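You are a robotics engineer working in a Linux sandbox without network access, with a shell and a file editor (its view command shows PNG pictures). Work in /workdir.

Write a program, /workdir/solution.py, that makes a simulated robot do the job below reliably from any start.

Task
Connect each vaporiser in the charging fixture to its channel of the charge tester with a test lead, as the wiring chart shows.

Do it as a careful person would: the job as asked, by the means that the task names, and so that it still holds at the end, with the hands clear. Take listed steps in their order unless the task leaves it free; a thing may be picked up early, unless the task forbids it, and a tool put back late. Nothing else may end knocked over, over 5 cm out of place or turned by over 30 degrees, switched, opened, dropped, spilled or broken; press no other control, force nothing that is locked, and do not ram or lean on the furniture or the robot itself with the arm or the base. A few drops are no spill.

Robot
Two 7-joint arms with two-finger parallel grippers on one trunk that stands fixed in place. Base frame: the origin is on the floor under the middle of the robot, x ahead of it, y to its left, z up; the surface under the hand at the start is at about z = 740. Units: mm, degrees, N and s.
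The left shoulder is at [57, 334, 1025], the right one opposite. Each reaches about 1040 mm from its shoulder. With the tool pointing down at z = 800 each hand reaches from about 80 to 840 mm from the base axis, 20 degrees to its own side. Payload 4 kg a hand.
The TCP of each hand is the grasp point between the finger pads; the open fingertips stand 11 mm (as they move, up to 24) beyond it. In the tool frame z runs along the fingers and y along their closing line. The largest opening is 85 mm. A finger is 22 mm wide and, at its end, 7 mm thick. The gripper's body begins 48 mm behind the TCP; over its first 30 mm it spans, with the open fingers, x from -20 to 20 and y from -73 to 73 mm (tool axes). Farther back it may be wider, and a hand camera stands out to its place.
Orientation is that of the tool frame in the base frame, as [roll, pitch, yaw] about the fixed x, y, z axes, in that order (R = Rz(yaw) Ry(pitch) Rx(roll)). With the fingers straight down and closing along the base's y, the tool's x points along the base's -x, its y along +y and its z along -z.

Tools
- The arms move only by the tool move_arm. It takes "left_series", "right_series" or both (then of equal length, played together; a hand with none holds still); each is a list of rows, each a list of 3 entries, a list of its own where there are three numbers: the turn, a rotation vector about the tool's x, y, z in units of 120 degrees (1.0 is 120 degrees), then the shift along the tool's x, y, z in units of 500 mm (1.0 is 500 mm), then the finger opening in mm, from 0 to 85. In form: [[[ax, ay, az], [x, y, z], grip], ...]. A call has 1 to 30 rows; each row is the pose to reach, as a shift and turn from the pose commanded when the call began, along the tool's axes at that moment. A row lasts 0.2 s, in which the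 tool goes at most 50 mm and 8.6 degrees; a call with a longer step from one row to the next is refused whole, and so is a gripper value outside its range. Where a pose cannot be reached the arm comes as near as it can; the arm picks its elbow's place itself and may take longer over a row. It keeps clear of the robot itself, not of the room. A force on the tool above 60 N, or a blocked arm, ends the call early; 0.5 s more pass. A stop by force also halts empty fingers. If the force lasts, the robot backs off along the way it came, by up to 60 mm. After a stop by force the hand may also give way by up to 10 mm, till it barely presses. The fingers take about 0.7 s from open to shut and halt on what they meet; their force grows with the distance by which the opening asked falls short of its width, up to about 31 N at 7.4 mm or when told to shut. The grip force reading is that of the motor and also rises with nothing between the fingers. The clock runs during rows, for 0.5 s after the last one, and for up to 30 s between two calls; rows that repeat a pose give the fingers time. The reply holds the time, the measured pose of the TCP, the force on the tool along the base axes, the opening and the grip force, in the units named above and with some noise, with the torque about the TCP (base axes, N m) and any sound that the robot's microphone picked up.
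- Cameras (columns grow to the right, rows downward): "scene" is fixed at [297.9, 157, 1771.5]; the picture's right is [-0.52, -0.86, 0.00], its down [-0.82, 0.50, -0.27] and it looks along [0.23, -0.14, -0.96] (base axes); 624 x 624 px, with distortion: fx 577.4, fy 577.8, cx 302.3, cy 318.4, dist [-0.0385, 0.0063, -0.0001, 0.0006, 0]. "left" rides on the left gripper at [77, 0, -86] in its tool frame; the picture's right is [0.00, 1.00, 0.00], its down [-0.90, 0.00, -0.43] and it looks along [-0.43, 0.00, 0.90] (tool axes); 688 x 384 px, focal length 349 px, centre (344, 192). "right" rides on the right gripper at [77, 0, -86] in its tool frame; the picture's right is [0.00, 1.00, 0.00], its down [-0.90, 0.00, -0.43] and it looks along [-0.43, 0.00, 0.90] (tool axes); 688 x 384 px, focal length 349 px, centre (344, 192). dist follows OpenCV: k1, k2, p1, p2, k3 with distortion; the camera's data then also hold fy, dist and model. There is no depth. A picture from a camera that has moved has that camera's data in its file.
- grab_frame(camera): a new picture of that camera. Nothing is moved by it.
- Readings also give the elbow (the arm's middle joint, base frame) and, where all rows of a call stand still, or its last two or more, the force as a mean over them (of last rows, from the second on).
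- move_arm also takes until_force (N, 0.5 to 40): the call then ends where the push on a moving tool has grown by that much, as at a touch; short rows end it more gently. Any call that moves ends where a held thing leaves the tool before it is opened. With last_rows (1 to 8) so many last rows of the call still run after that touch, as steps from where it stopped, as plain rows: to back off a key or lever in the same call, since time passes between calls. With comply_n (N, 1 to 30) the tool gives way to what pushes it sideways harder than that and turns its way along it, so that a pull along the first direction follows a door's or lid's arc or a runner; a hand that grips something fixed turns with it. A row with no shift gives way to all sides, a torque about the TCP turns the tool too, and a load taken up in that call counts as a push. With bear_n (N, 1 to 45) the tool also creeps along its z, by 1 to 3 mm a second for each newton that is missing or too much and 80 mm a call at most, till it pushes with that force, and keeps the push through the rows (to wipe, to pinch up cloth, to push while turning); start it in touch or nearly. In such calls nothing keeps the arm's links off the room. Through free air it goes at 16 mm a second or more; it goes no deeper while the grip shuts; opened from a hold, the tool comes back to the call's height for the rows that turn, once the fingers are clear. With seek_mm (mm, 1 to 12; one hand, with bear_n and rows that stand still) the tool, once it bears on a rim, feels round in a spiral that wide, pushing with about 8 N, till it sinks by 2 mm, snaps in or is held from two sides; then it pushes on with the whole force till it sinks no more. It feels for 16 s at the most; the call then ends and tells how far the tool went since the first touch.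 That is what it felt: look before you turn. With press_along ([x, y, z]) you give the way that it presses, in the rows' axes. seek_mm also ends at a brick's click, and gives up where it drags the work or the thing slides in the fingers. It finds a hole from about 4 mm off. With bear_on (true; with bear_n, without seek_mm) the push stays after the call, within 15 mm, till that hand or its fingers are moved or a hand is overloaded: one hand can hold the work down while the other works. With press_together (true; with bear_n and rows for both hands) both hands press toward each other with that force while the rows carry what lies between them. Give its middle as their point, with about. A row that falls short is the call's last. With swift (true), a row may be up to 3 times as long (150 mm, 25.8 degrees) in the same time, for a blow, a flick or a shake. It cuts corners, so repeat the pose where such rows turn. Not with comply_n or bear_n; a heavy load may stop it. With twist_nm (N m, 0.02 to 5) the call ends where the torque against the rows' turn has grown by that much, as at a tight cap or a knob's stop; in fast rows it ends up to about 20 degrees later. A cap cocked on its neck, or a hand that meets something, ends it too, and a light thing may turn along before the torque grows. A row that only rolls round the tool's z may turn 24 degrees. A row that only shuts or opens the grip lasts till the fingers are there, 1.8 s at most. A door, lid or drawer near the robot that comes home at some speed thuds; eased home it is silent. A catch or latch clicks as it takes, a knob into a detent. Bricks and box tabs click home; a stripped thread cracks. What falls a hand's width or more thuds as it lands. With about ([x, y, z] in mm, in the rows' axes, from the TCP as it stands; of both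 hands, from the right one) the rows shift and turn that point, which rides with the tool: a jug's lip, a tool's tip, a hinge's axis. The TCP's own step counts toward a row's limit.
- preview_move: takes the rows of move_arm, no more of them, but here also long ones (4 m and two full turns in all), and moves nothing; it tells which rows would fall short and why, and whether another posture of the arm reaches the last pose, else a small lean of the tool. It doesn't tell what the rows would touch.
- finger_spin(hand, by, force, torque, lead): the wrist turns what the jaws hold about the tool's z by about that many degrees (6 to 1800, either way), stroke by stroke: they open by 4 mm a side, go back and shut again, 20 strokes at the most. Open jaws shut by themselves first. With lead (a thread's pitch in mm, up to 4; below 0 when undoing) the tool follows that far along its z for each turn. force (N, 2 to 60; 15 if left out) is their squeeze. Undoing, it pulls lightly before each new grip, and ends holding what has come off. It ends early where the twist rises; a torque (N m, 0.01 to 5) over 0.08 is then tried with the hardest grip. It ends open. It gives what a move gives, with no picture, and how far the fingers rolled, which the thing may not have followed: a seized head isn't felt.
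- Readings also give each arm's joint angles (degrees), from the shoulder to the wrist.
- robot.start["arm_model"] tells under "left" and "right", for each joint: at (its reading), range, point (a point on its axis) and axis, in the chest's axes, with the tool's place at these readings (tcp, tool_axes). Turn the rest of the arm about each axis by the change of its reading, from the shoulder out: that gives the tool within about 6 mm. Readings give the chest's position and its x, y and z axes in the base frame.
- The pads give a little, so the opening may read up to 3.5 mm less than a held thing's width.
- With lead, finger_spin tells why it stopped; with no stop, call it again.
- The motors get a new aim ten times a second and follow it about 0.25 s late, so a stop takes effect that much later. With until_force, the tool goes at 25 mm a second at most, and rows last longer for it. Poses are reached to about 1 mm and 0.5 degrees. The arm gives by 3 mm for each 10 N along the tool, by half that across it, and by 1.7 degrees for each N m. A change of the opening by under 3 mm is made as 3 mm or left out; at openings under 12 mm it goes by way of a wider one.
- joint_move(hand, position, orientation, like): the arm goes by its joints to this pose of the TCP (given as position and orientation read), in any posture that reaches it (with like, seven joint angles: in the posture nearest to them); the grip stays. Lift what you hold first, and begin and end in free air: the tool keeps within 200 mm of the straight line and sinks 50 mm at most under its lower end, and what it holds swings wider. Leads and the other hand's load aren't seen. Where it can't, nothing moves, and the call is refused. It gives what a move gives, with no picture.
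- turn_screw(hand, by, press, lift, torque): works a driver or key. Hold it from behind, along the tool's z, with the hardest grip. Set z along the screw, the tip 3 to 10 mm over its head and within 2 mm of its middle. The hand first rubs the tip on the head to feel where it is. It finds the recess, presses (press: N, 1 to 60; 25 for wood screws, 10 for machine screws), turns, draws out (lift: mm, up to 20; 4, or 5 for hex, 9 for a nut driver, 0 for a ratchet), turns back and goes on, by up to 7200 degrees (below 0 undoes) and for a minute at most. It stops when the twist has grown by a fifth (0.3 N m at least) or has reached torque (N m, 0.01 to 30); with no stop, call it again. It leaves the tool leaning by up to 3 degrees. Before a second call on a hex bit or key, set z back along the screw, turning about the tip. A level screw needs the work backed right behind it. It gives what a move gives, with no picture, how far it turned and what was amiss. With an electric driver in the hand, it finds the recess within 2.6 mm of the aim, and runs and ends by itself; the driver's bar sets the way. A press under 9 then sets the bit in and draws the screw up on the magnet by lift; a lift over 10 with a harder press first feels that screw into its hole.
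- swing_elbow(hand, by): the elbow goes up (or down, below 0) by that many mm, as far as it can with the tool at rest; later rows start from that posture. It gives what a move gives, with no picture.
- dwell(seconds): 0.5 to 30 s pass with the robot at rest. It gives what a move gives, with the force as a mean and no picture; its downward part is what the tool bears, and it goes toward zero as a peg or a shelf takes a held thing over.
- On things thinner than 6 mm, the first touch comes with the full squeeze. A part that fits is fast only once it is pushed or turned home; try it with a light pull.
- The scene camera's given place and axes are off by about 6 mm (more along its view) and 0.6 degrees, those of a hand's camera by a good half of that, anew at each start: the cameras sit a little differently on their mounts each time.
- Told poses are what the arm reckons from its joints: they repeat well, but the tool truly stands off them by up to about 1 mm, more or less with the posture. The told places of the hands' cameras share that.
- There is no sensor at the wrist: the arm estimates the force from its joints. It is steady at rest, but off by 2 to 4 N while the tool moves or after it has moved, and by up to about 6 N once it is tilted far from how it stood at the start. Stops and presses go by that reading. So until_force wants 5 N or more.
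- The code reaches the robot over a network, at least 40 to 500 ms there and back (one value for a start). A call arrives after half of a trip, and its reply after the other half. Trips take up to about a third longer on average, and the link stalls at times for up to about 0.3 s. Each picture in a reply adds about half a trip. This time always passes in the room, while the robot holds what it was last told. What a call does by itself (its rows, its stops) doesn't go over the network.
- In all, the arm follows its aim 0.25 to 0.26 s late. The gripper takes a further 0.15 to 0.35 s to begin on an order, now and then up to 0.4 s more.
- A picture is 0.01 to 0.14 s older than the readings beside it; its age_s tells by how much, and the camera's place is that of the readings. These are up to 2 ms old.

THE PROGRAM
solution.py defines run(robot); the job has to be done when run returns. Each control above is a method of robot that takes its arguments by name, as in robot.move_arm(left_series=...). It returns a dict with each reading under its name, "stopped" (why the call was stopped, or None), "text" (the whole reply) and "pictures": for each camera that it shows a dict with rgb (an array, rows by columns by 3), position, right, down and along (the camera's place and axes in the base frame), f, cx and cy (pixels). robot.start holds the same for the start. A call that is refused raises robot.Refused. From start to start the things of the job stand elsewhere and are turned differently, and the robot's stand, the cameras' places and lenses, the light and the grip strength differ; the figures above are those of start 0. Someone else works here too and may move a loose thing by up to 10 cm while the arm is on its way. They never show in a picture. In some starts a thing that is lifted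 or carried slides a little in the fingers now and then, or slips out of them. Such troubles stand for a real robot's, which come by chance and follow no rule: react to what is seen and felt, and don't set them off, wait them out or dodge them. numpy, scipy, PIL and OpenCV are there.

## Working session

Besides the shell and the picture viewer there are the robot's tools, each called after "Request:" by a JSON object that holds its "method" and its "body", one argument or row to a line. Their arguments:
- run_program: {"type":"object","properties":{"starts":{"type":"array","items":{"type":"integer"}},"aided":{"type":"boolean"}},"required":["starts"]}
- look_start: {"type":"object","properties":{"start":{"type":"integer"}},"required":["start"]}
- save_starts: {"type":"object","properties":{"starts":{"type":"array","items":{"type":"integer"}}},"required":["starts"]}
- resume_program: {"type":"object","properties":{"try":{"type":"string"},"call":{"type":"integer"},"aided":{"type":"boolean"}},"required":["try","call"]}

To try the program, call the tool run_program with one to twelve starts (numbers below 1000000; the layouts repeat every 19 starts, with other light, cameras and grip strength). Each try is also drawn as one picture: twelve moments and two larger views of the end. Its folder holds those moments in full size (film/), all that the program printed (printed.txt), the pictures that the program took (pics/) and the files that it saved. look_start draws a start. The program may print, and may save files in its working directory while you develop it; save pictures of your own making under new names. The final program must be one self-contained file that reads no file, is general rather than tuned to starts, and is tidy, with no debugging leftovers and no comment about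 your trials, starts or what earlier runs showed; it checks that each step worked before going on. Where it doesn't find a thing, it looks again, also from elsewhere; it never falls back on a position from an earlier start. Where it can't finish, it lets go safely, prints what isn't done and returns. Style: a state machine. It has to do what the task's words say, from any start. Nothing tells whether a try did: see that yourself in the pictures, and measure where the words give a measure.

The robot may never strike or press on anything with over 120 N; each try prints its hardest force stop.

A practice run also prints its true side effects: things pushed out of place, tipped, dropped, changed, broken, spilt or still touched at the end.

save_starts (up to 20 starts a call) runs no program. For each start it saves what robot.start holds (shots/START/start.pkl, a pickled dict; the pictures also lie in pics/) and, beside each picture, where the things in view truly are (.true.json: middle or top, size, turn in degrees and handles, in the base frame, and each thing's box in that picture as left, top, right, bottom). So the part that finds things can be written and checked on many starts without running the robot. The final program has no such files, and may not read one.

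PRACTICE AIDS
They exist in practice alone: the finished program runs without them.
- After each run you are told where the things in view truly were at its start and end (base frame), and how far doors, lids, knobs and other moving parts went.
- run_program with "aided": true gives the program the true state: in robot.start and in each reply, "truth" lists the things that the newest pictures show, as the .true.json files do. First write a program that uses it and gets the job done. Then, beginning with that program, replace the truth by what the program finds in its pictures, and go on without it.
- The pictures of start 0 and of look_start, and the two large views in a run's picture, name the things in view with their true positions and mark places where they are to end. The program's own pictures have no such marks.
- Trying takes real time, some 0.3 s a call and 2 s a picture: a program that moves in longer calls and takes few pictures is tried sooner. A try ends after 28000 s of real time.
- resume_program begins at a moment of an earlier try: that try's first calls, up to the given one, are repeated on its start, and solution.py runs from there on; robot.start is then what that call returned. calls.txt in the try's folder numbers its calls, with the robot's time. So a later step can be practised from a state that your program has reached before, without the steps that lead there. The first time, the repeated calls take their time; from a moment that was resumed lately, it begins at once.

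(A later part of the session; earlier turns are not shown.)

```bash
cd /workdir && cat src/f_job.py src/g_run.py
```

```text
# ---------------------------------------------------------------- pairing plugs

UNTRACED = 60.0         # cost of pairing two plugs whose cable can't be followed
UNPAIRED = 70.0


@dataclass
class Lead:
    """The plugs taken to be on one cable, by kind; one of them may not have been found."""
    plugs: dict
    sure: bool = False


def pair_plugs(mat_map, plugs, count, strangers):
    """Sorts plugs into so many leads by following their cables. `strangers` lists pairs of places known not to be joined."""
    smalls, larges = ([plug for plug in plugs if plug.kind is kind][:count] for kind in KINDS)
    clear = [plug for plug in smalls + larges if plug.score > 0.7]
    costs = np.full((count, count), UNPAIRED)
    for i, small in enumerate(smalls):
        for j, (large, cost) in enumerate(zip(larges, mat_map.trace(small, larges))):
            tried = any(np.abs(pair - [small.place, large.place]).max() < 15.0 for pair in strangers)
            likely = cost < UNTRACED or (small in clear and large in clear)
            if likely and not tried and np.linalg.norm(small.place - large.place) < SPAN + 8.0:
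                costs[i, j] = min(cost, UNTRACED)
    best = optimize.linear_sum_assignment(costs)
    leads = []
    for i, j in zip(*best):
        if costs[i, j] < UNPAIRED:
            others = costs.copy()
            # With every plug in sight, none can be left without a mate.
            others[i, j] = 3.0 * UNPAIRED if len(clear) == 2 * count else UNPAIRED
            margin = others[optimize.linear_sum_assignment(others)].sum() - costs[best].sum()
            leads.append(Lead({SMALL: smalls[i], LARGE: larges[j]}, margin > 40.0))
    paired = [plug for lead in leads for plug in lead.plugs.values()]
    return leads + [Lead({plug.kind: plug}) for plug in clear if plug not in paired]


# ---------------------------------------------------------------- the job

CARRY_HEIGHT = 105.0    # over the mat; the fingers then clear the loops of connected leads
# Where a plug is aimed, up and to the left of its socket, in each round of pushes.
AIMS = ([(0, 0)], [(0, 0), (2, 0), (-2, 0)], [(0, 0), (0, 1.8), (0, -1.8), (3.5, 0), (-3.5, 0)])


def count_near(places, plug):
    return sum(np.linalg.norm(plug.place - place) < 15.0 for place in places)


class Job:
    """The state machine. Each state is a method that returns the next one."""

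    def __init__(self, robot):
        self.rig = Rig(robot)
        self.rough = None           # rough middle of the vaporiser sockets
        self.rows = {}              # kind -> Row
        self.colours = self.figures = None
        self.links = []             # what the chart asks for: kind -> socket index
        self.seated = {kind: set() for kind in KINDS}
        self.room = self.lead = self.link = self.stroke = None
        self.plugs, self.grasps, self.holds = [], {}, {}
        self.ends = {}              # where the plugs of the lead in work were last let go
        self.strangers = []         # pairs of places whose plugs proved not to be on one cable
        self.misses = []            # places where a plug couldn't be taken
        self.raked = []             # places from which a plug was to be raked out
        self.make_way = False       # whether the lead in work is only to be laid aside
        self.surveys = self.asides = self.rounds = 0
        self.trouble = None

    def work(self):
        state, refusals = self.begin, 0
        while state is not None:
            try:
                state = state()
            except self.rig.robot.Refused as refusal:
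                refusals += 1
                if refusals < 4 and self.room is not None:
                    state = self.clear_up
                elif self.trouble is None:
                    state = self.fail(f"the robot refused a move ({refusal})")
                else:
                    state = None
        if self.trouble is not None:
            names = [self.colours[link[SMALL]] for link in self.open_links] if self.links else ["all"]
            print(f"Not done: {self.trouble}. Vaporisers not connected: {', '.join(names) or 'none'}.")

    def fail(self, trouble):
        self.trouble = trouble
        return self.finish

    @property
    def level(self):
        return np.mean([row.mat for row in self.rows.values()]) if len(self.rows) == 2 else BENCH_HEIGHT

    @property
    def open_links(self):
        return [link for link in self.links if any(index not in self.seated[kind] for kind, index in link.items())]

    # ---- finding things

    def begin(self):
        for hand in HANDS:
            self.rig.rest(hand)
        return self.find_bench

    def find_bench(self):
        for x, y in ((300, 170), (300, 350), (330, -20), (420, 170), (420, 380), (260, 60)):
            self.rig.move({"left": camera_pose([x, y, 1110.0], 0.0, 46.0),
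                           "right": camera_pose([300.0, min(y - 380.0, -190.0), 1110.0], 0.0, 46.0)}, hold=1)
            self.rough = find_fixture(self.rig.look("left"))
            if self.rough is not None:
                self.rough[1] -= SMALL.pitch / 2.0
                return self.calibrate
        return self.fail("the charging fixture wasn't found")

    def survey_poses(self, shift=(0.0, 0.0)):
        """Pairs of poses from which the hand cameras look straight down on the mat, from its left to its right."""
        x, y = (self.rows[SMALL].middle if self.rows else self.rough)[:2] + shift
        return [{"left": camera_pose([x - 150.0, y + left, self.level + 210.0], 90.0, 0.0),
                 "right": camera_pose([x - 150.0, y + right, self.level + 210.0], -90.0, 0.0)}
                for left, right in ((160.0, -290.0), (30.0, -420.0), (-100.0, -550.0))]

    def calibrate(self):
        """Finds how each hand camera sits from where it sees its own fingers."""
        todo = list(HANDS)
        for poses in self.survey_poses()[1:] + self.survey_poses((-40.0, -40.0)):
            self.rig.move(poses)
            shots = {hand: [] for hand in todo}
            for opening in (30.0, 85.0):
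                self.rig.grip(dict.fromkeys(todo, opening))
                for hand in todo:
                    shots[hand].append((self.rig.look(hand), opening))
            for hand in shots:
                mount = fit_mount(shots[hand])
                if mount is not None:
                    self.rig.mount[hand] = mount
                    todo.remove(hand)
            if not todo:
                return self.find_sockets
        return self.fail("the hand cameras couldn't be calibrated")

    def find_sockets(self):
        near = {SMALL: self.rough, LARGE: self.rough - [0.0, 285.0, 0.0]}
        for back, aside in ((130.0, 0.0), (130.0, 0.0), (145.0, 20.0), (125.0, -25.0), (160.0, -50.0), (150.0, 60.0)):
            places = {kind: near[kind] + [-back, aside, 150.0] for kind in KINDS}
            self.rig.move({kind.hand: camera_pose(places[kind], 0.0, 45.0) for kind in KINDS}, hold=1)
            self.rig.settle()
            for kind in (kind for kind in KINDS if kind not in self.rows):
                view = self.rig.look(kind.hand)
                row = find_row(view, kind, near[kind])
                if row is None:
                    continue
                centred, near[kind] = np.linalg.norm(row.middle - near[kind]) < 20.0, row.middle
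                if kind is SMALL:
                    marks = self.colours = vaporiser_colours(view, row)
                else:
                    marks = self.figures = channel_figures(view, row)
                if centred and marks is not None:
                    self.rows[kind] = row
            if len(self.rows) == 2:
                return self.read_wiring
        return self.fail("the sockets weren't found")

    def read_wiring(self):
        x, y = self.rows[LARGE].middle[:2]
        for back, aside, lean in ((120, 105, 68), (120, 55, 72), (120, 165, 72), (150, 105, 62), (90, 0, 66), (150, 200, 76)):
            place = np.array([x - back, y + aside, self.level + 320.0])
            self.rig.move({"right": camera_pose(place, 0.0, lean), "left": Pose([430.0, place[1] + 330.0, 1030.0])}, hold=1)
            wiring = read_chart(self.rig.look("right"), self.figures)
            if wiring is not None:
                # From the inside out, so that the loops keep off the plugs that still lie on the mat.
                self.links = [{SMALL: index, LARGE: wiring[name]} for index, name in enumerate(self.colours)][::-1]
                self.ends = {kind: self.roomy_place(kind) for kind in KINDS}
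                self.rig.move({"right": Pose([430.0, y - 100.0, 1030.0])})
                return self.survey
        return self.fail("the wiring chart couldn't be read")

    def raise_hands(self, hands=HANDS):
        """Lifts hands above everything on the bench."""
        rises = {hand: self.level + 150.0 - self.rig.pose(hand).place[2] for hand in hands}
        poses = {hand: self.rig.pose(hand).shifted(rise * UP) for hand, rise in rises.items() if rise > 15.0}
        if poses:
            self.rig.move(poses)

    def survey(self):
        """Maps the mat with the loose leads on it; each time from a slightly different place."""
        self.surveys += 1
        if self.surveys > 30:
            return self.fail("no lead could be taken and plugged in")
        self.raise_hands()
        self.rig.opening = dict.fromkeys(HANDS, 85.0)
        views = []
        for poses in self.survey_poses(((0.0, 0.0), (-12.0, -25.0), (12.0, -12.0))[len(self.misses) % 3]):
            if not self.rig.move(poses, hold=1) or any(map(self.rig.contorted, HANDS)):
                self.raise_hands()
                for hand in HANDS:
                    self.rig.rest(hand)
                self.rig.move(poses, hold=1)
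            views += [self.rig.look(hand) for hand in HANDS]
        middle = np.round(self.rows[SMALL].middle[:2])
        self.room = Room(MatMap(views, middle - [345.0, 680.0], middle + [80.0, 210.0], self.level), self.rows, self.seated)
        return self.make_room

    def make_room(self):
        """Looks for a plug that lies too near the fixture or the tester to be taken well."""
        self.plugs = self.room.map.plugs(self.room.floor)
        for plug in sorted(self.plugs, key=lambda plug: plug.place[0]):
            gap = self.rows[SMALL].middle[0] - plug.place[0]
            if plug.score > 0.7 and gap < 60.0 and count_near(self.raked, plug) < 2:
                grasp = self.room.plan_grasp(plug)
                stroke = self.room.plan_rake(plug, gap) if grasp is None or grasp.cost > 18.0 else None
                if stroke is not None:
                    self.stroke = (plug, *stroke)
                    return self.rake
        return self.choose

    def reach_in(self, paths):
        """Takes hands along their paths; an empty hand without one goes out of the way."""
        x, y, _ = next(iter(paths.values()))[-1].place
        aside = {hand: Pose([max(x - 120.0, 380.0), y + 330.0 * SIDE[hand], self.level + 200.0], 45.0 * SIDE[hand])
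                 for hand in (kind.hand for kind in KINDS if kind not in self.holds)}
        return self.rig.move({**aside, **paths}, hold=1)

    def rake(self):
        """Draws a plug into the open with shut fingertips behind it."""
        rig, (plug, pose, pull) = self.rig, self.stroke
        hand, over, back = plug.kind.hand, pose.shifted(12.0 * UP), -pose.matrix[:, 2]
        self.raked.append(plug.place)
        rig.opening[hand] = 0.0
        self.reach_in({hand: [over.shifted(40.0 * back + 80.0 * UP), over.shifted(40.0 * back)]})
        if rig.move({hand: over}, step=5.0, until_force=8.0):
            rig.trim({hand: over})
            rig.move({hand: pose.shifted(-1.0 * UP)}, step=4.0)
            rig.move({hand: pose.shifted(-(pull + 4.0) * unit(pose.yaw) - UP)}, step=5.0, until_force=15.0)
        rig.move({hand: rig.pose(hand).shifted(10.0 * back + 30.0 * UP)})
        return self.inspect

    def under_next_loop(self, plug):
        """Whether a plug lies where the next lead to be connected will drape its loop."""
        small, large = (self.rows[kind].socket(index) for kind, index in self.open_links[0].items())
        span = np.linalg.norm(small - large)
        reach = [40.0 + 0.42 * math.sqrt(CABLE_LENGTH ** 2 - span ** 2), 30.0 + span / 2.0]
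        return np.linalg.norm((plug.place - (small + large) / 2.0)[:2] / reach, 3) < 1.0

    def rated_grasps(self, lead, to_tow):
        """The grasps that there are for the plugs of a lead, and their costs, which grow with each miss."""
        grasps = {kind: self.room.plan_grasp(plug, to_tow) for kind, plug in lead.plugs.items()}
        return grasps, {kind: grasp.cost + 35.0 * count_near(self.misses, grasp.plug) for kind, grasp in grasps.items() if grasp}

    def best_way(self, lead):
        """The rank of a lead, lowest first and below 0 if it can't wait, and the grasps for it, or None.
        With a single grasp the lead is to be towed."""
        places = [plug.place for plug in lead.plugs.values()]
        gap = self.rows[SMALL].middle[0] - max(place[0] for place in places) if len(places) == 2 else 30.0
        hemmed_in, (grasps, costs) = gap < 50.0, self.rated_grasps(lead, False)
        if len(costs) == 2 and places[0][1] - places[1][1] > HANDS_APART and max(costs.values()) < (45.0 if hemmed_in else 100.0):
            return gap + sum(costs.values()) - 400.0 * any(map(self.under_next_loop, lead.plugs.values())), grasps
        grasps, costs = self.rated_grasps(lead, True)
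        if not costs:
            return None
        easier = min(costs, key=costs.get)
        return gap + costs[easier] + (-150.0 if hemmed_in else 100.0), {easier: grasps[easier]}

    def choose(self):
        """Picks the lead to deal with next: those near the sockets first, before loops come to lie over them."""
        ways = [(self.best_way(lead), lead) for lead in pair_plugs(self.room.map, self.plugs, len(self.open_links), self.strangers)]
        ways = sorted(((*way, lead) for way, lead in ways if way is not None), key=lambda way: way[0])
        if not ways:
            self.misses.append(np.zeros(3))
            return self.survey
        _, self.grasps, self.lead = ways[0]
        self.link, self.rounds = self.open_links[0], 0
        self.make_way = len(ways) > 1 and ways[1][0] < 0.0 and self.asides < 2 and not self.seated[SMALL]
        return self.pick

    # ---- taking a lead

    def pick(self):
        """Looks at the chosen plugs again from close above, and takes them."""
        rig = self.rig
        rig.opening.update({kind.hand: 50.0 for kind in self.grasps})
        above = {kind.hand: grasp.pose.shifted(70.0 * UP) for kind, grasp in self.grasps.items()}
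        if not self.reach_in({hand: [pose.shifted(50.0 * UP), pose] for hand, pose in above.items()}):
            return self.missed(self.grasps)
        for kind, grasp in self.grasps.items():
            plug, place = grasp.plug, np.round(grasp.plug.place[:2])
< truncated lines 288-309 >
...ps)
        rig.move(poses)
        rig.trim({hand: pose for hand, pose in poses.items() if not pose.roll})
        return self.shut(grasps)

    def shut(self, grasps):
        """Shuts the fingers on plugs, or opens them again if any of these isn't caught. Returns those kinds."""
        rig = self.rig
        rig.grip({kind.hand: 0.0 for kind in grasps})
        failed = [kind for kind in grasps if not self.holding(kind)]
        if failed:
            rig.grip({kind.hand: grasp.opening for kind, grasp in grasps.items()})
            return failed
        for kind, grasp in grasps.items():
            inside = rig.pose(kind.hand).to_tool(grasp.plug.place) * [1.0, 0.0, 1.0]
            # A plug turns only a little with pads that lean sideways.
            self.holds[kind] = Hold(grasp.plug, inside, grasp.pose.tilt, 0.7 * grasp.pose.roll)
        return []

    def holding(self, kind):
        """Whether a hand has its plug, and nothing more, between its fingers."""
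        return kind.height - 1.2 < self.rig.width(kind.hand) < math.hypot(kind.width, kind.height) + 0.6

    @property
    def held_square(self):
        """Whether the plugs in hand are gripped by their narrow sides, as they must be to go in."""
        return all(abs(self.rig.width(kind.hand) - kind.width) < 1.2 for kind in self.holds)

    def end_of(self, kind):
        """Where that end of the lead in work is."""
        return self.rig.pose(kind.hand).to_base(self.holds[kind].inside) if kind in self.holds else self.ends[kind]

    def missed(self, kinds):
        self.misses += [self.grasps[kind].plug.place for kind in kinds]
        self.raise_hands([kind.hand for kind in self.grasps])
        return self.clear_up

    def lift(self):
        """Raises the lead, slack, so that it doesn't bring connected loops up to the fingers."""
        rig, across = self.rig, self.holds[LARGE].plug.place - self.holds[SMALL].plug.place
        span = np.linalg.norm(across)
        inward = across / span * np.clip((span - 330.0) / 2.0, 0.0, 45.0)
        rig.move({hand: rig.pose(hand).shifted(25.0 * UP) for hand in HANDS}, step=25.0)
        if all(map(self.holding, KINDS)):
            rig.move({hand: rig.pose(hand).shifted(SIDE[hand] * inward + (CARRY_HEIGHT - 29.0) * UP) for hand in HANDS}, step=25.0)
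        self.asides += self.make_way
        if self.make_way or not self.held_square:
            return self.clear_up
        return self.gauge if self.lead.sure else self.tug

    def draw_taut(self, middle, heading):
        """Draws the hands gently apart above a line. False if no cable holds them back."""
        middle = np.r_[middle[:2], self.level + CARRY_HEIGHT]
        self.rig.move(stretched(self.holds, middle, heading, SPAN - 18.0), step=25.0)
        return not self.rig.move(stretched(self.holds, middle, heading, SPAN + 22.0), step=2.0, until_force=6.0)

    def tug(self):
        """Feels whether the hands hold one and the same lead."""
        rig, middle = self.rig, np.mean([hold.plug.place for hold in self.holds.values()], axis=0)
        middle[0] = np.clip(middle[0], 340.0, self.rows[SMALL].middle[0] - 85.0)
        joined = self.draw_taut(middle, 90.0)
        rig.move({hand: rig.pose(hand).shifted([0.0, -35.0 * SIDE[hand], 0.0]) for hand in HANDS})
        if not self.held_square:
            return self.clear_up
        return self.gauge if joined else self.part

    def part(self):
        """Puts two plugs back that aren't on one cable."""
        small, large = (self.holds[kind].plug.place for kind in KINDS)
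        self.strangers.append(np.array([self.set_down(SMALL, small, large), self.set_down(LARGE, large, small)]))
        return self.clear_up

    def tow(self):
        """Draws a lead by the plug in hand until its other plug lies in the open."""
        rig, (kind, hold) = self.rig, next(iter(self.holds.items()))
        held, other = hold.plug, OTHER[kind]
        stuck = self.lead.plugs.get(other)
        if stuck is None:
            place = [self.rows[other].middle[0] - 15.0, held.place[1] + SIDE[other.hand] * (SPAN - 20.0), held.place[2]]
            stuck = Plug(other, np.array(place), 90.0 * SIDE[other.hand])
        end, freed = self.room.plan_tow(held, stuck)
        self.ends[other] = stuck.place
        if end is None:
            self.misses.append(held.place)
            return self.clear_up
        way = (end - stuck.place) * [1.0, 1.0, 0.0]
        inward = (stuck.place - held.place) / np.linalg.norm(stuck.place - held.place)
        slack = stuck.place + (TOW_SPAN - 15.0) * way / np.linalg.norm(way) + TOW_HEIGHT * UP
        raised = rig.pose(kind.hand).shifted(25.0 * UP)
        rig.move({kind.hand: [raised, raised.shifted(40.0 * inward + [-30.0, 0.0, 85.0]), hold.pose(slack, heading_of(way))]}, step=25.0)
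        rig.move({kind.hand: hold.pose(end, heading_of(way))}, step=5.0, until_force=10.0)
        if self.holding(kind):
            self.set_down(kind, end, freed)
        return self.clear_up

    # ---- plugging it in

    def before_socket(self, kind, gap, up=0.0, left=0.0):
        """The pose that holds a plug's nose so far before its socket."""
        row = self.rows[kind]
        place = self.seat(kind, self.link[kind]).point(-kind.nose - gap, left) + up * UP
        return self.holds[kind].pose(place, row.heading)

    def seat(self, kind, index):
        """A plug as it sits in a socket."""
        row = self.rows[kind]
        place = row.socket(index) - kind.length / 2.0 * unit(row.heading)
        return Plug(kind, np.r_[place[:2], self.level + SOCKET_HEIGHT], row.heading)

    def waiting_poses(self, back=135.0, outward=0.0):
        """Poses before the sockets in which the cameras see the held plugs against the mat."""
        places = {kind: self.rows[kind].socket(index) + [-back, outward * SIDE[kind.hand], CARRY_HEIGHT - 20.0]
                  for kind, index in self.link.items()}
        places[LARGE][1] = min(places[LARGE][1], places[SMALL][1] - 200.0)
        return {kind.hand: Pose(places[kind], 0.0, -10.0) for kind in self.holds}

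    def gauge(self):
        """Carries the plugs before their sockets and looks whether they have moved in the fingers.
        A small move is allowed for; after a large one the lead has to be taken anew."""
        views, fits = {kind: [] for kind in self.holds}, {}
        for back, outward in ((135.0, 0.0), (150.0, 10.0), (132.0, 25.0)):
            if not self.rig.move(self.waiting_poses(back, outward), step=25.0, hold=1) or not self.held_square:
                return self.clear_up
            for kind in list(views):
                views[kind].append(self.rig.look(kind.hand))
                fits[kind] = fit_held_plug(views[kind], kind, self.holds[kind].inside, self.holds[kind].tilt)
                if fits[kind] is not None and fits[kind][1] < 1.3:
                    del views[kind]
            if not views:
                break
        moves = {kind: fits[kind] for kind in views if fits[kind] is not None}
        self.holds.update({kind: self.holds[kind].moved(change) for kind, (change, _) in moves.items()})
        if any(shift > 5.5 or self.holds[kind].tilt < -10.0 for kind, (_, shift) in moves.items()):
            return self.clear_up
        self.holds.update({kind: self.holds[kind].for_push() for kind in moves})
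        return self.insert

    @property
    def in_turn(self):
        """The kind of plug to be plugged in next."""
        return SMALL if SMALL in self.holds else LARGE

    def push_home(self, kind, up, left):
        """One straight push at a socket. True if the plug snapped in."""
        rig, hand, force = self.rig, kind.hand, 38.0 if self.rounds > 1 else 28.0
        start = self.before_socket(kind, 5.0, up, left)
        rig.move({hand: start})
        rig.trim({hand: start})
        rig.move({hand: start.shifted((16.0 + force / 1.8) * unit(self.rows[kind].heading))}, step=2.0, until_force=force)
        return rig.heard("snap")

    def insert(self):
        rig, kind = self.rig, self.in_turn
        rig.move({kind.hand: self.before_socket(kind, 12.0, 25.0)}, step=25.0)
        for up, left in AIMS[self.rounds]:
            if not self.held_square:
                break
            if self.push_home(kind, up, left):
                return self.release
            rig.move({kind.hand: rig.pose(kind.hand).shifted(-10.0 * unit(self.rows[kind].heading))})
        rig.move({kind.hand: [self.before_socket(kind, 12.0, 25.0), self.waiting_poses()[kind.hand]]}, step=25.0)
        self.rounds += 1
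        return self.gauge if self.rounds < len(AIMS) else self.clear_up

    def let_go_of(self, kind):
        """Opens the fingers just enough to leave a seated plug, and lifts them away."""
        self.rig.grip({kind.hand: kind.width + 9.0})
        del self.holds[kind]
        pose = self.rig.pose(kind.hand).shifted([-5.0, 0.0, 45.0])
        self.rig.move({kind.hand: [pose, pose.shifted([-40.0, 70.0 * SIDE[kind.hand], 70.0])]})

    def release(self):
        kind = self.in_turn
        self.seated[kind].add(self.link[kind])
        self.ends[kind], self.rounds = self.seat(kind, self.link[kind]).point(-30.0), 0
        self.let_go_of(kind)
        return self.gauge if self.holds else self.clear_up

    # ---- when something has gone amiss

    def clear_up(self):
        """Leaves the hands empty and every lead either connected or loose."""
        for kind in [kind for kind in self.holds if not self.holding(kind)]:
            self.ends[kind] = self.end_of(kind)
            del self.holds[kind]
            self.rig.grip({kind.hand: 30.0})
            self.raise_hands([kind.hand])
        half_done = [link for link in self.open_links if any(index in self.seated[kind] for kind, index in link.items())]
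        if len(self.holds) == 2:
            return self.put_back
        if self.link in half_done:
            return self.unplug
        for kind in list(self.holds):
            self.set_down(kind, self.roomy_place(kind), self.ends[OTHER[kind]])
        self.link = half_done[0] if half_done else None
        return self.unplug if half_done else self.inspect

    def roomy_place(self, kind):
        return self.rows[kind].middle + [-130.0, 45.0 if kind is SMALL else -95.0, 0.0]

    def leave_on_mat(self, poses):
        """Lowers hands to these poses or until they touch, lets their plugs go and takes them up again."""
        rig = self.rig
        rig.move({hand: pose.shifted(22.0 * UP) for hand, pose in poses.items()}, step=25.0)
        for kind in [kind for kind in self.holds if kind.hand in poses]:
            rig.move({kind.hand: poses[kind.hand]}, step=4.0, until_force=7.0)
            self.ends[kind] = self.end_of(kind)
            del self.holds[kind]
        rig.grip({hand: rig.width(hand) + 9.0 for hand in poses})
        clear = {hand: rig.pose(hand).shifted(-30.0 * pose.matrix[:, 2]) for hand, pose in poses.items()}
        rig.move({hand: [pose, pose.shifted(80.0 * UP)] for hand, pose in clear.items()})

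    def set_down(self, kind, wanted, anchor):
        """Leaves one held plug on a free spot of the mat, and returns that place."""
        spot = self.room.free_spot(self.holds[kind].plug, wanted, anchor)
        pose, now = self.holds[kind].pose(spot.place, spot.heading), self.rig.pose(kind.hand)
        self.rig.move({kind.hand: pose.shifted(max(now.place[2] - pose.place[2], 25.0) * UP)}, step=25.0)
        self.leave_on_mat({kind.hand: pose})
        return spot.place

    def put_back(self):
        """Lays the lead down drawn straight: a cable keeps its bends, and they would lift or roll its plugs."""
        rig = self.rig
        if all(rig.width(kind.hand) < kind.height + 1.2 for kind in KINDS):
            self.holds = {kind: replace(hold, roll=TOPPLE * SIDE[kind.hand]) for kind, hold in self.holds.items()}
        middle, heading = self.room.free_line(self.holds, np.mean([self.roomy_place(kind) for kind in KINDS], axis=0))
        joined = self.draw_taut(middle, heading)
        if not all(map(self.holding, KINDS)):
            return self.clear_up
        if not joined:
            return self.part
        self.leave_on_mat({hand: rig.pose(hand).shifted((middle[2] - self.level - CARRY_HEIGHT) * UP) for hand in HANDS})
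        return self.clear_up

    def take_seated(self, kind, index):
        """Shuts the fingers on a plug in its socket. False if none is there."""
        self.raise_hands()
        plug = self.seat(kind, index)
        pose = Pose(plug.point(-kind.setback) + (fingertip(kind.width) - 3.5) * UP, plug.heading)
        self.reach_in({kind.hand: [pose.shifted([-10.0, 0.0, 100.0])]})
        return not self.take({kind: Grasp(plug, pose, kind.width + 9.0, 0.0)})

    def unplug(self):
        """Frees the one seated end of a lead, so that the lead can be taken as a whole again."""
        kind = SMALL if self.link[SMALL] in self.seated[SMALL] else LARGE
        self.seated[kind].discard(self.link[kind])
        if not self.take_seated(kind, self.link[kind]):
            self.raise_hands()
            return self.clear_up
        self.rig.move({kind.hand: self.before_socket(kind, 25.0)}, step=4.0)
        self.rig.move(self.waiting_poses(), step=25.0)
        self.ends[OTHER[kind]] = self.seat(OTHER[kind], self.link[OTHER[kind]]).point(-100.0)
        return self.clear_up

    # ---- the end

    def inspect(self):
        """Looks down on the plugs in their sockets. One that doesn't look home is felt for and pushed."""
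        rig = self.rig
        self.raise_hands()
        rig.opening = dict.fromkeys(HANDS, 85.0)
        doubtful = [(kind, index) for kind in KINDS for index in self.seated[kind]]
        for back, aside in ((28.0, 0.0), (45.0, 15.0)):
            if doubtful:
                rig.move({kind.hand: camera_pose(row.middle + [-back, aside * SIDE[kind.hand], 240.0], 90.0 * SIDE[kind.hand], 0.0)
                          for kind, row in self.rows.items()}, hold=1)
                views = {kind: rig.look(kind.hand) for kind in KINDS}
                doubtful = [(kind, index) for kind, index in doubtful if not looks_seated(views[kind], self.seat(kind, index))]
        for kind, index in doubtful:
            if not self.take_seated(kind, index):
                self.seated[kind].discard(index)
                return self.clear_up
            rig.move({kind.hand: rig.pose(kind.hand).shifted(24.0 * unit(self.rows[kind].heading))}, step=2.0, until_force=28.0)
            self.let_go_of(kind)
        return self.survey if self.open_links else self.finish

    def finish(self):
        """Lets go of whatever is still held and takes the hands away."""
        for kind in list(self.holds):
            self.set_down(kind, self.roomy_place(kind), self.ends[OTHER[kind]])
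        self.raise_hands()
        self.rig.move({hand: Pose([400.0, 240.0 * SIDE[hand], self.level + 280.0], 30.0 * SIDE[hand]) for hand in HANDS})
        return None


def run(robot):
    Job(robot).work()
```

```bash
cd /workdir && cat src/a_rig.py src/b_calib.py
```

```text
import itertools
import math
from dataclasses import dataclass, replace

import cv2
import numpy as np
from scipy import ndimage, optimize
from scipy.spatial.transform import Rotation

HANDS = ("left", "right")
SIDE = {"left": 1.0, "right": -1.0}
UP = np.array([0.0, 0.0, 1.0])

# Hand camera as drawn: its place in the tool frame, and its right, down and along axes.
CAMERA_PLACE = np.array([77.0, 0.0, -86.4])
CAMERA_AXES = np.array([[0.0, 1.0, 0.0], [-0.90256, 0.0, -0.43056], [-0.43056, 0.0, 0.90256]])
CAMERA_LEAN = 25.5


# ---------------------------------------------------------------- geometry

def unit(heading):
    """Level unit vector for a heading in degrees."""
    return np.array([math.cos(math.radians(heading)), math.sin(math.radians(heading)), 0.0])


def heading_of(vector):
    return math.degrees(math.atan2(vector[1], vector[0]))


def wrap(angle):
    return (angle + 180.0) % 360.0 - 180.0


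@dataclass
class Pose:
    """A tool pose. At zero angles the fingers point down and the camera looks ahead along +x;
    yaw turns that view, tilt swings the fingers toward it and roll swings them to its left."""
    place: np.ndarray
    yaw: float = 0.0
    tilt: float = 0.0
    roll: float = 0.0

    def __post_init__(self):
        self.place = np.array(self.place, float)

    @property
    def matrix(self):
        turn = Rotation.from_euler("ZXY", [self.yaw, self.roll, -self.tilt], degrees=True)
        return turn.as_matrix() @ np.diag([-1.0, 1.0, -1.0])

    def to_base(self, point):
        return self.place + np.asarray(point) @ self.matrix.T

    def to_tool(self, point):
        return (np.asarray(point) - self.place) @ self.matrix

    def shifted(self, by):
        return Pose(self.place + by, self.yaw, self.tilt, self.roll)

    def toward(self, other, share):
        mine, its = (np.r_[p.place, p.yaw, p.tilt, p.roll] for p in (self, other))
        mix = mine + share * (its - mine)
        return Pose(mix[:3], *mix[3:])


def wrist_yaw(hand, heading):
    """The heading as an angle within the turning range of that wrist."""
    middle = 115.0 * SIDE[hand]
    return middle + wrap(heading - middle)


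class View:
    """A picture with the place and axes of the camera that took it."""

    def __init__(self, rgb, place, axes, focal, centre, tool=None, opening=None):
        self.rgb, self.place, self.axes, self.focal, self.centre = rgb, place, axes, focal, centre
        self.tool, self.opening = tool, opening

    def project(self, points):
        local = (np.asarray(points, float) - self.place) @ self.axes.T
        return self.centre + self.focal * local[..., :2] / np.maximum(local[..., 2:], 1e-3)

    def rays(self, pixels):
        flat = (np.asarray(pixels, float) - self.centre) / self.focal
        return np.concatenate([flat, np.ones_like(flat[..., :1])], -1) @ self.axes

    def meet(self, pixels, normal, offset):
        """Where the pixels' rays meet the plane normal . x = offset."""
        rays = self.rays(pixels)
        return self.place + rays * ((offset - self.place @ normal) / (rays @ normal))[..., None]

    def sample(self, image, points):
        """Values of an image of this view at points in space; NaN outside the picture."""
        pixels = self.project(points).astype(np.float32)
        return cv2.remap(image.astype(np.float32), pixels[..., 0], pixels[..., 1], cv2.INTER_LINEAR,
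                         borderMode=cv2.BORDER_CONSTANT, borderValue=(np.nan,) * 4)


# ---------------------------------------------------------------- the robot

REST = np.array([430.0, 190.0, 1085.0])
REST_JOINTS = [5.0, 15.0, -27.0, 82.0, 7.0, 84.0, 150.0]


class Rig:
    """Moves, grips and looks in terms of base-frame poses."""

    def __init__(self, robot):
        self.robot = robot
        self.reading = robot.start
        self.opening = {hand: 85.0 for hand in HANDS}
        self.mount = {hand: (CAMERA_PLACE, CAMERA_AXES) for hand in HANDS}

    def pose(self, hand):
        matrix = Rotation.from_euler("xyz", self.reading[hand + "_orientation"], degrees=True).as_matrix()
        turn = Rotation.from_matrix(matrix @ np.diag([-1.0, 1.0, -1.0]))
        yaw, roll, lean = turn.as_euler("ZXY", degrees=True)
        return Pose(self.reading[hand + "_position"], wrist_yaw(hand, yaw), -lean, roll)

    def force(self, hand):
        return np.array(self.reading[hand + "_wrist_force"], float)

    def width(self, hand):
        return self.reading[hand + "_gripper_width"]

    def heard(self, sound):
        return sound in str(self.reading.get("heard") or "")

    def settle(self):
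        self.reading = self.robot.dwell(seconds=0.5)

    def move(self, paths, step=45.0, hold=0, **options):
        """Takes each named hand through its pose or list of poses. True if all of them got there."""
        paths = {hand: path if isinstance(path, list) else [path] for hand, path in paths.items()}
        trail = {hand: [self.pose(hand)] for hand in paths}
        for leg in range(max(map(len, paths.values()))):
            ends = {hand: (trail[hand][-1], path[min(leg, len(path) - 1)]) for hand, path in paths.items()}
            rows = max(self._rows_between(a, b, step) for a, b in ends.values())
            for hand, (a, b) in ends.items():
                trail[hand] += [a.toward(b, k / rows) for k in range(1, rows + 1)]
        trail = {hand: poses[1:] + poses[-1:] * hold for hand, poses in trail.items()}
        while all(trail.values()):
            series = {hand: self._rows(hand, poses) for hand, poses in trail.items()}
            count = min(map(len, series.values()))
            series = {hand + "_series": rows[:count] for hand, rows in series.items()}
            self.reading = self.robot.move_arm(**series, **options)
            if self.reading["stopped"] or not all(self.is_at(hand, poses[count - 1]) for hand, poses in trail.items()):
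                return False
            trail = {hand: poses[count:] for hand, poses in trail.items()}
        return True

    def is_at(self, hand, pose):
        now = self.pose(hand)
        turn = Rotation.from_matrix(now.matrix.T @ pose.matrix).magnitude()
        return np.linalg.norm(now.place - pose.place) < 15.0 and math.degrees(turn) < 6.0

    def trim(self, poses):
        """Takes out what is left of the miss after a longer move."""
        for _ in range(2):
            off = {hand: pose for hand, pose in poses.items() if np.abs(self.pose(hand).place - pose.place).max() > 0.35}
            if off:
                self.move(off)

    def rest(self, hand):
        """Brings a raised hand to its resting place, with the arm in its usual posture."""
        place = REST * [1.0, SIDE[hand], 1.0]
        try:
            self.reading = self.robot.joint_move(hand=hand, position=place.tolist(), orientation=[180.0, 0.0, 180.0],
                                                 like=REST_JOINTS)
        except self.robot.Refused:
            self.move({hand: Pose(place)})

    def contorted(self, hand):
        joints = self.reading[hand + "_joint angles"]
        return abs(joints[2]) > 85.0 or abs(joints[4]) > 100.0 or joints[5] < 0.0

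    @staticmethod
    def _rows_between(a, b, step):
        turn = abs(a.yaw - b.yaw) ** 2 + (abs(a.tilt - b.tilt) + abs(a.roll - b.roll)) ** 2
        return max(1, math.ceil(np.linalg.norm(a.place - b.place) / step), math.ceil(math.sqrt(turn) / 7.0))

    def _rows(self, hand, poses):
        """Rows for as many of the poses as one call can hold."""
        now, rows = self.pose(hand), []
        for pose in poses[:30]:
            turn = Rotation.from_matrix(now.matrix.T @ pose.matrix).as_rotvec(degrees=True) / 120.0
            shift = now.to_tool(pose.place) / 500.0
            if max(np.linalg.norm(turn), np.linalg.norm(shift)) > 1.0:
                break
            rows.append([turn.tolist(), shift.tolist(), float(self.opening[hand])])
        return rows

    def grip(self, openings):
        """Sets finger openings with the arms at rest."""
        self.opening.update(openings)
        series = {hand + "_series": [[[0, 0, 0], [0, 0, 0], float(width)]] for hand, width in openings.items()}
        self.reading = self.robot.move_arm(**series)

    def look(self, hand):
        picture = self.robot.grab_frame(camera=hand)["pictures"][hand]
        pose, (place, axes) = self.pose(hand), self.mount[hand]
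        centre = np.array([picture["cx"], picture["cy"]], float) - 0.5
        return View(np.asarray(picture["rgb"]), pose.to_base(place), axes @ pose.matrix.T, picture["f"], centre,
                    pose, self.width(hand))


def camera_pose(place, yaw, lean):
    """The tool pose that puts the hand camera at a place, looking `lean` degrees up from straight down."""
    pose = Pose(place, yaw, lean - CAMERA_LEAN)
    return pose.shifted(-pose.matrix @ CAMERA_PLACE)


# ---------------------------------------------------------------- fitting outlines

def edge_points(start, end, count):
    """Points spread along a straight edge, and its direction at each."""
    start, end = np.array(start, float), np.array(end, float)
    points = start + np.linspace(0.0, 1.0, count)[:, None] * (end - start)
    return points, np.tile((end - start) / np.linalg.norm(end - start), (count, 1))


def edge_normals(view, points, directions, inside):
    """Pixels of edge points, and the unit normals there that lead away from the points `inside`."""
    pixels = view.project(points)
    tangent = view.project(points + 0.1 * directions) - pixels
    normals = tangent[:, ::-1] * [1.0, -1.0] / np.linalg.norm(tangent, axis=1, keepdims=True)
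    outward = np.sign(np.sum(normals * (pixels - view.project(inside)), axis=1, keepdims=True))
    return pixels, normals * outward


def values_at(image, pixels):
    return ndimage.map_coordinates(image, [pixels[..., 1], pixels[..., 0]], order=1, mode="nearest")


def steepest_rise(image, pixels, normals, reach):
    """For each pixel, the place along its normal where the image rises fastest, and that slope."""
    steps = np.arange(-reach - 1.5, reach + 1.51, 0.25)
    profile = values_at(image, pixels[:, None] + steps[None, :, None] * normals[:, None])
    slope = 4.0 * ndimage.gaussian_filter1d(profile, 2.5, axis=1, order=1, mode="nearest")[:, 5:-5]
    rows, peak = np.arange(len(pixels)), slope[:, 1:-1].argmax(axis=1) + 1
    before, top, after = (slope[rows, peak + k] for k in (-1, 0, 1))
    nudge = np.clip(0.5 * (before - after) / np.minimum(before - 2.0 * top + after, -1e-9), -1.0, 1.0)
    return pixels + (steps[5:-5][peak] + 0.25 * nudge)[:, None] * normals, top


# ---------------------------------------------------------------- camera mounts

def fingertip(opening):
    """How far the fingertips stand beyond the TCP at an opening."""
    return 11.0 - 44.17 + math.sqrt(57.49 ** 2 - (opening / 2.0 - 5.7) ** 2)


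def pad_outline(opening):
    """Edges of both finger pads that stand against the background: points, directions, inner points."""
    tip, parts = fingertip(opening), []
    for side in (-1.0, 1.0):
        face = side * (0.493 * opening + 0.1)
        for start, end, count in (((-9.5, face, tip - 31), (-9.5, face, tip - 4), 14),
                                  ((-5.5, face, tip), (7, face, tip), 10),
                                  ((10, face + side, tip), (10, face + 5.5 * side, tip), 8)):
            parts.append(edge_points(start, end, count) + (np.tile([0.0, face + 3 * side, tip - 10], (count, 1)),))
    return [np.concatenate(column) for column in zip(*parts)]


def fit_mount(shots):
    """Camera place and axes in the tool frame from (view, opening) shots of the fingers over the mat.
    Returns None where the outline doesn't fit."""
    def camera(change, view):
        axes = Rotation.from_rotvec(change[3:6], degrees=True).as_matrix() @ CAMERA_AXES
        return View(None, CAMERA_PLACE + change[:3], axes, view.focal, view.centre)

    def misses(change):
        gaps = [np.sum((camera(change, view).project(pad_outline(opening + change[6 + k])[0]) - found) * normals, 1)
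                for k, ((view, opening), (found, normals)) in enumerate(zip(shots, edges))]
        return np.concatenate(gaps + [change[:3] / 3.0, change[3:6] / 0.25, change[6:] / 0.3])

    images = [3.0 * view.rgb[..., 1] - 2.0 * view.rgb[..., 0] for view, _ in shots]
    change = np.zeros(6 + len(shots))
    shifts = np.mgrid[-9:10, -9:10, -9:10].reshape(3, -1).T.astype(float)
    contrast = 0.0
    for (view, opening), image in zip(shots, images):
        points, directions, inside = pad_outline(opening)
        normals = edge_normals(camera(change, view), points, directions, inside)[1]
        pixels = camera(change, view).project(points - shifts[:, None])
        rise = values_at(image, pixels + 2.5 * normals) - values_at(image, pixels - 2.5 * normals)
        contrast = contrast + np.minimum(rise, 120.0).sum(axis=1)
    change[:3] = shifts[contrast.argmax()]
    for reach in (5.0, 3.0, 2.0):
        edges = []
        for (view, opening), image in zip(shots, images):
            pixels, normals = edge_normals(camera(change, view), *pad_outline(opening))
            edges.append((steepest_rise(image, pixels, normals, reach)[0], normals))
        change = optimize.least_squares(misses, change, loss="soft_l1", f_scale=0.7).x
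    if np.mean(np.abs(misses(change)) < 0.8) < 0.7:
        return None
    fitted = camera(change, shots[0][0])
    return fitted.place, fitted.axes
```

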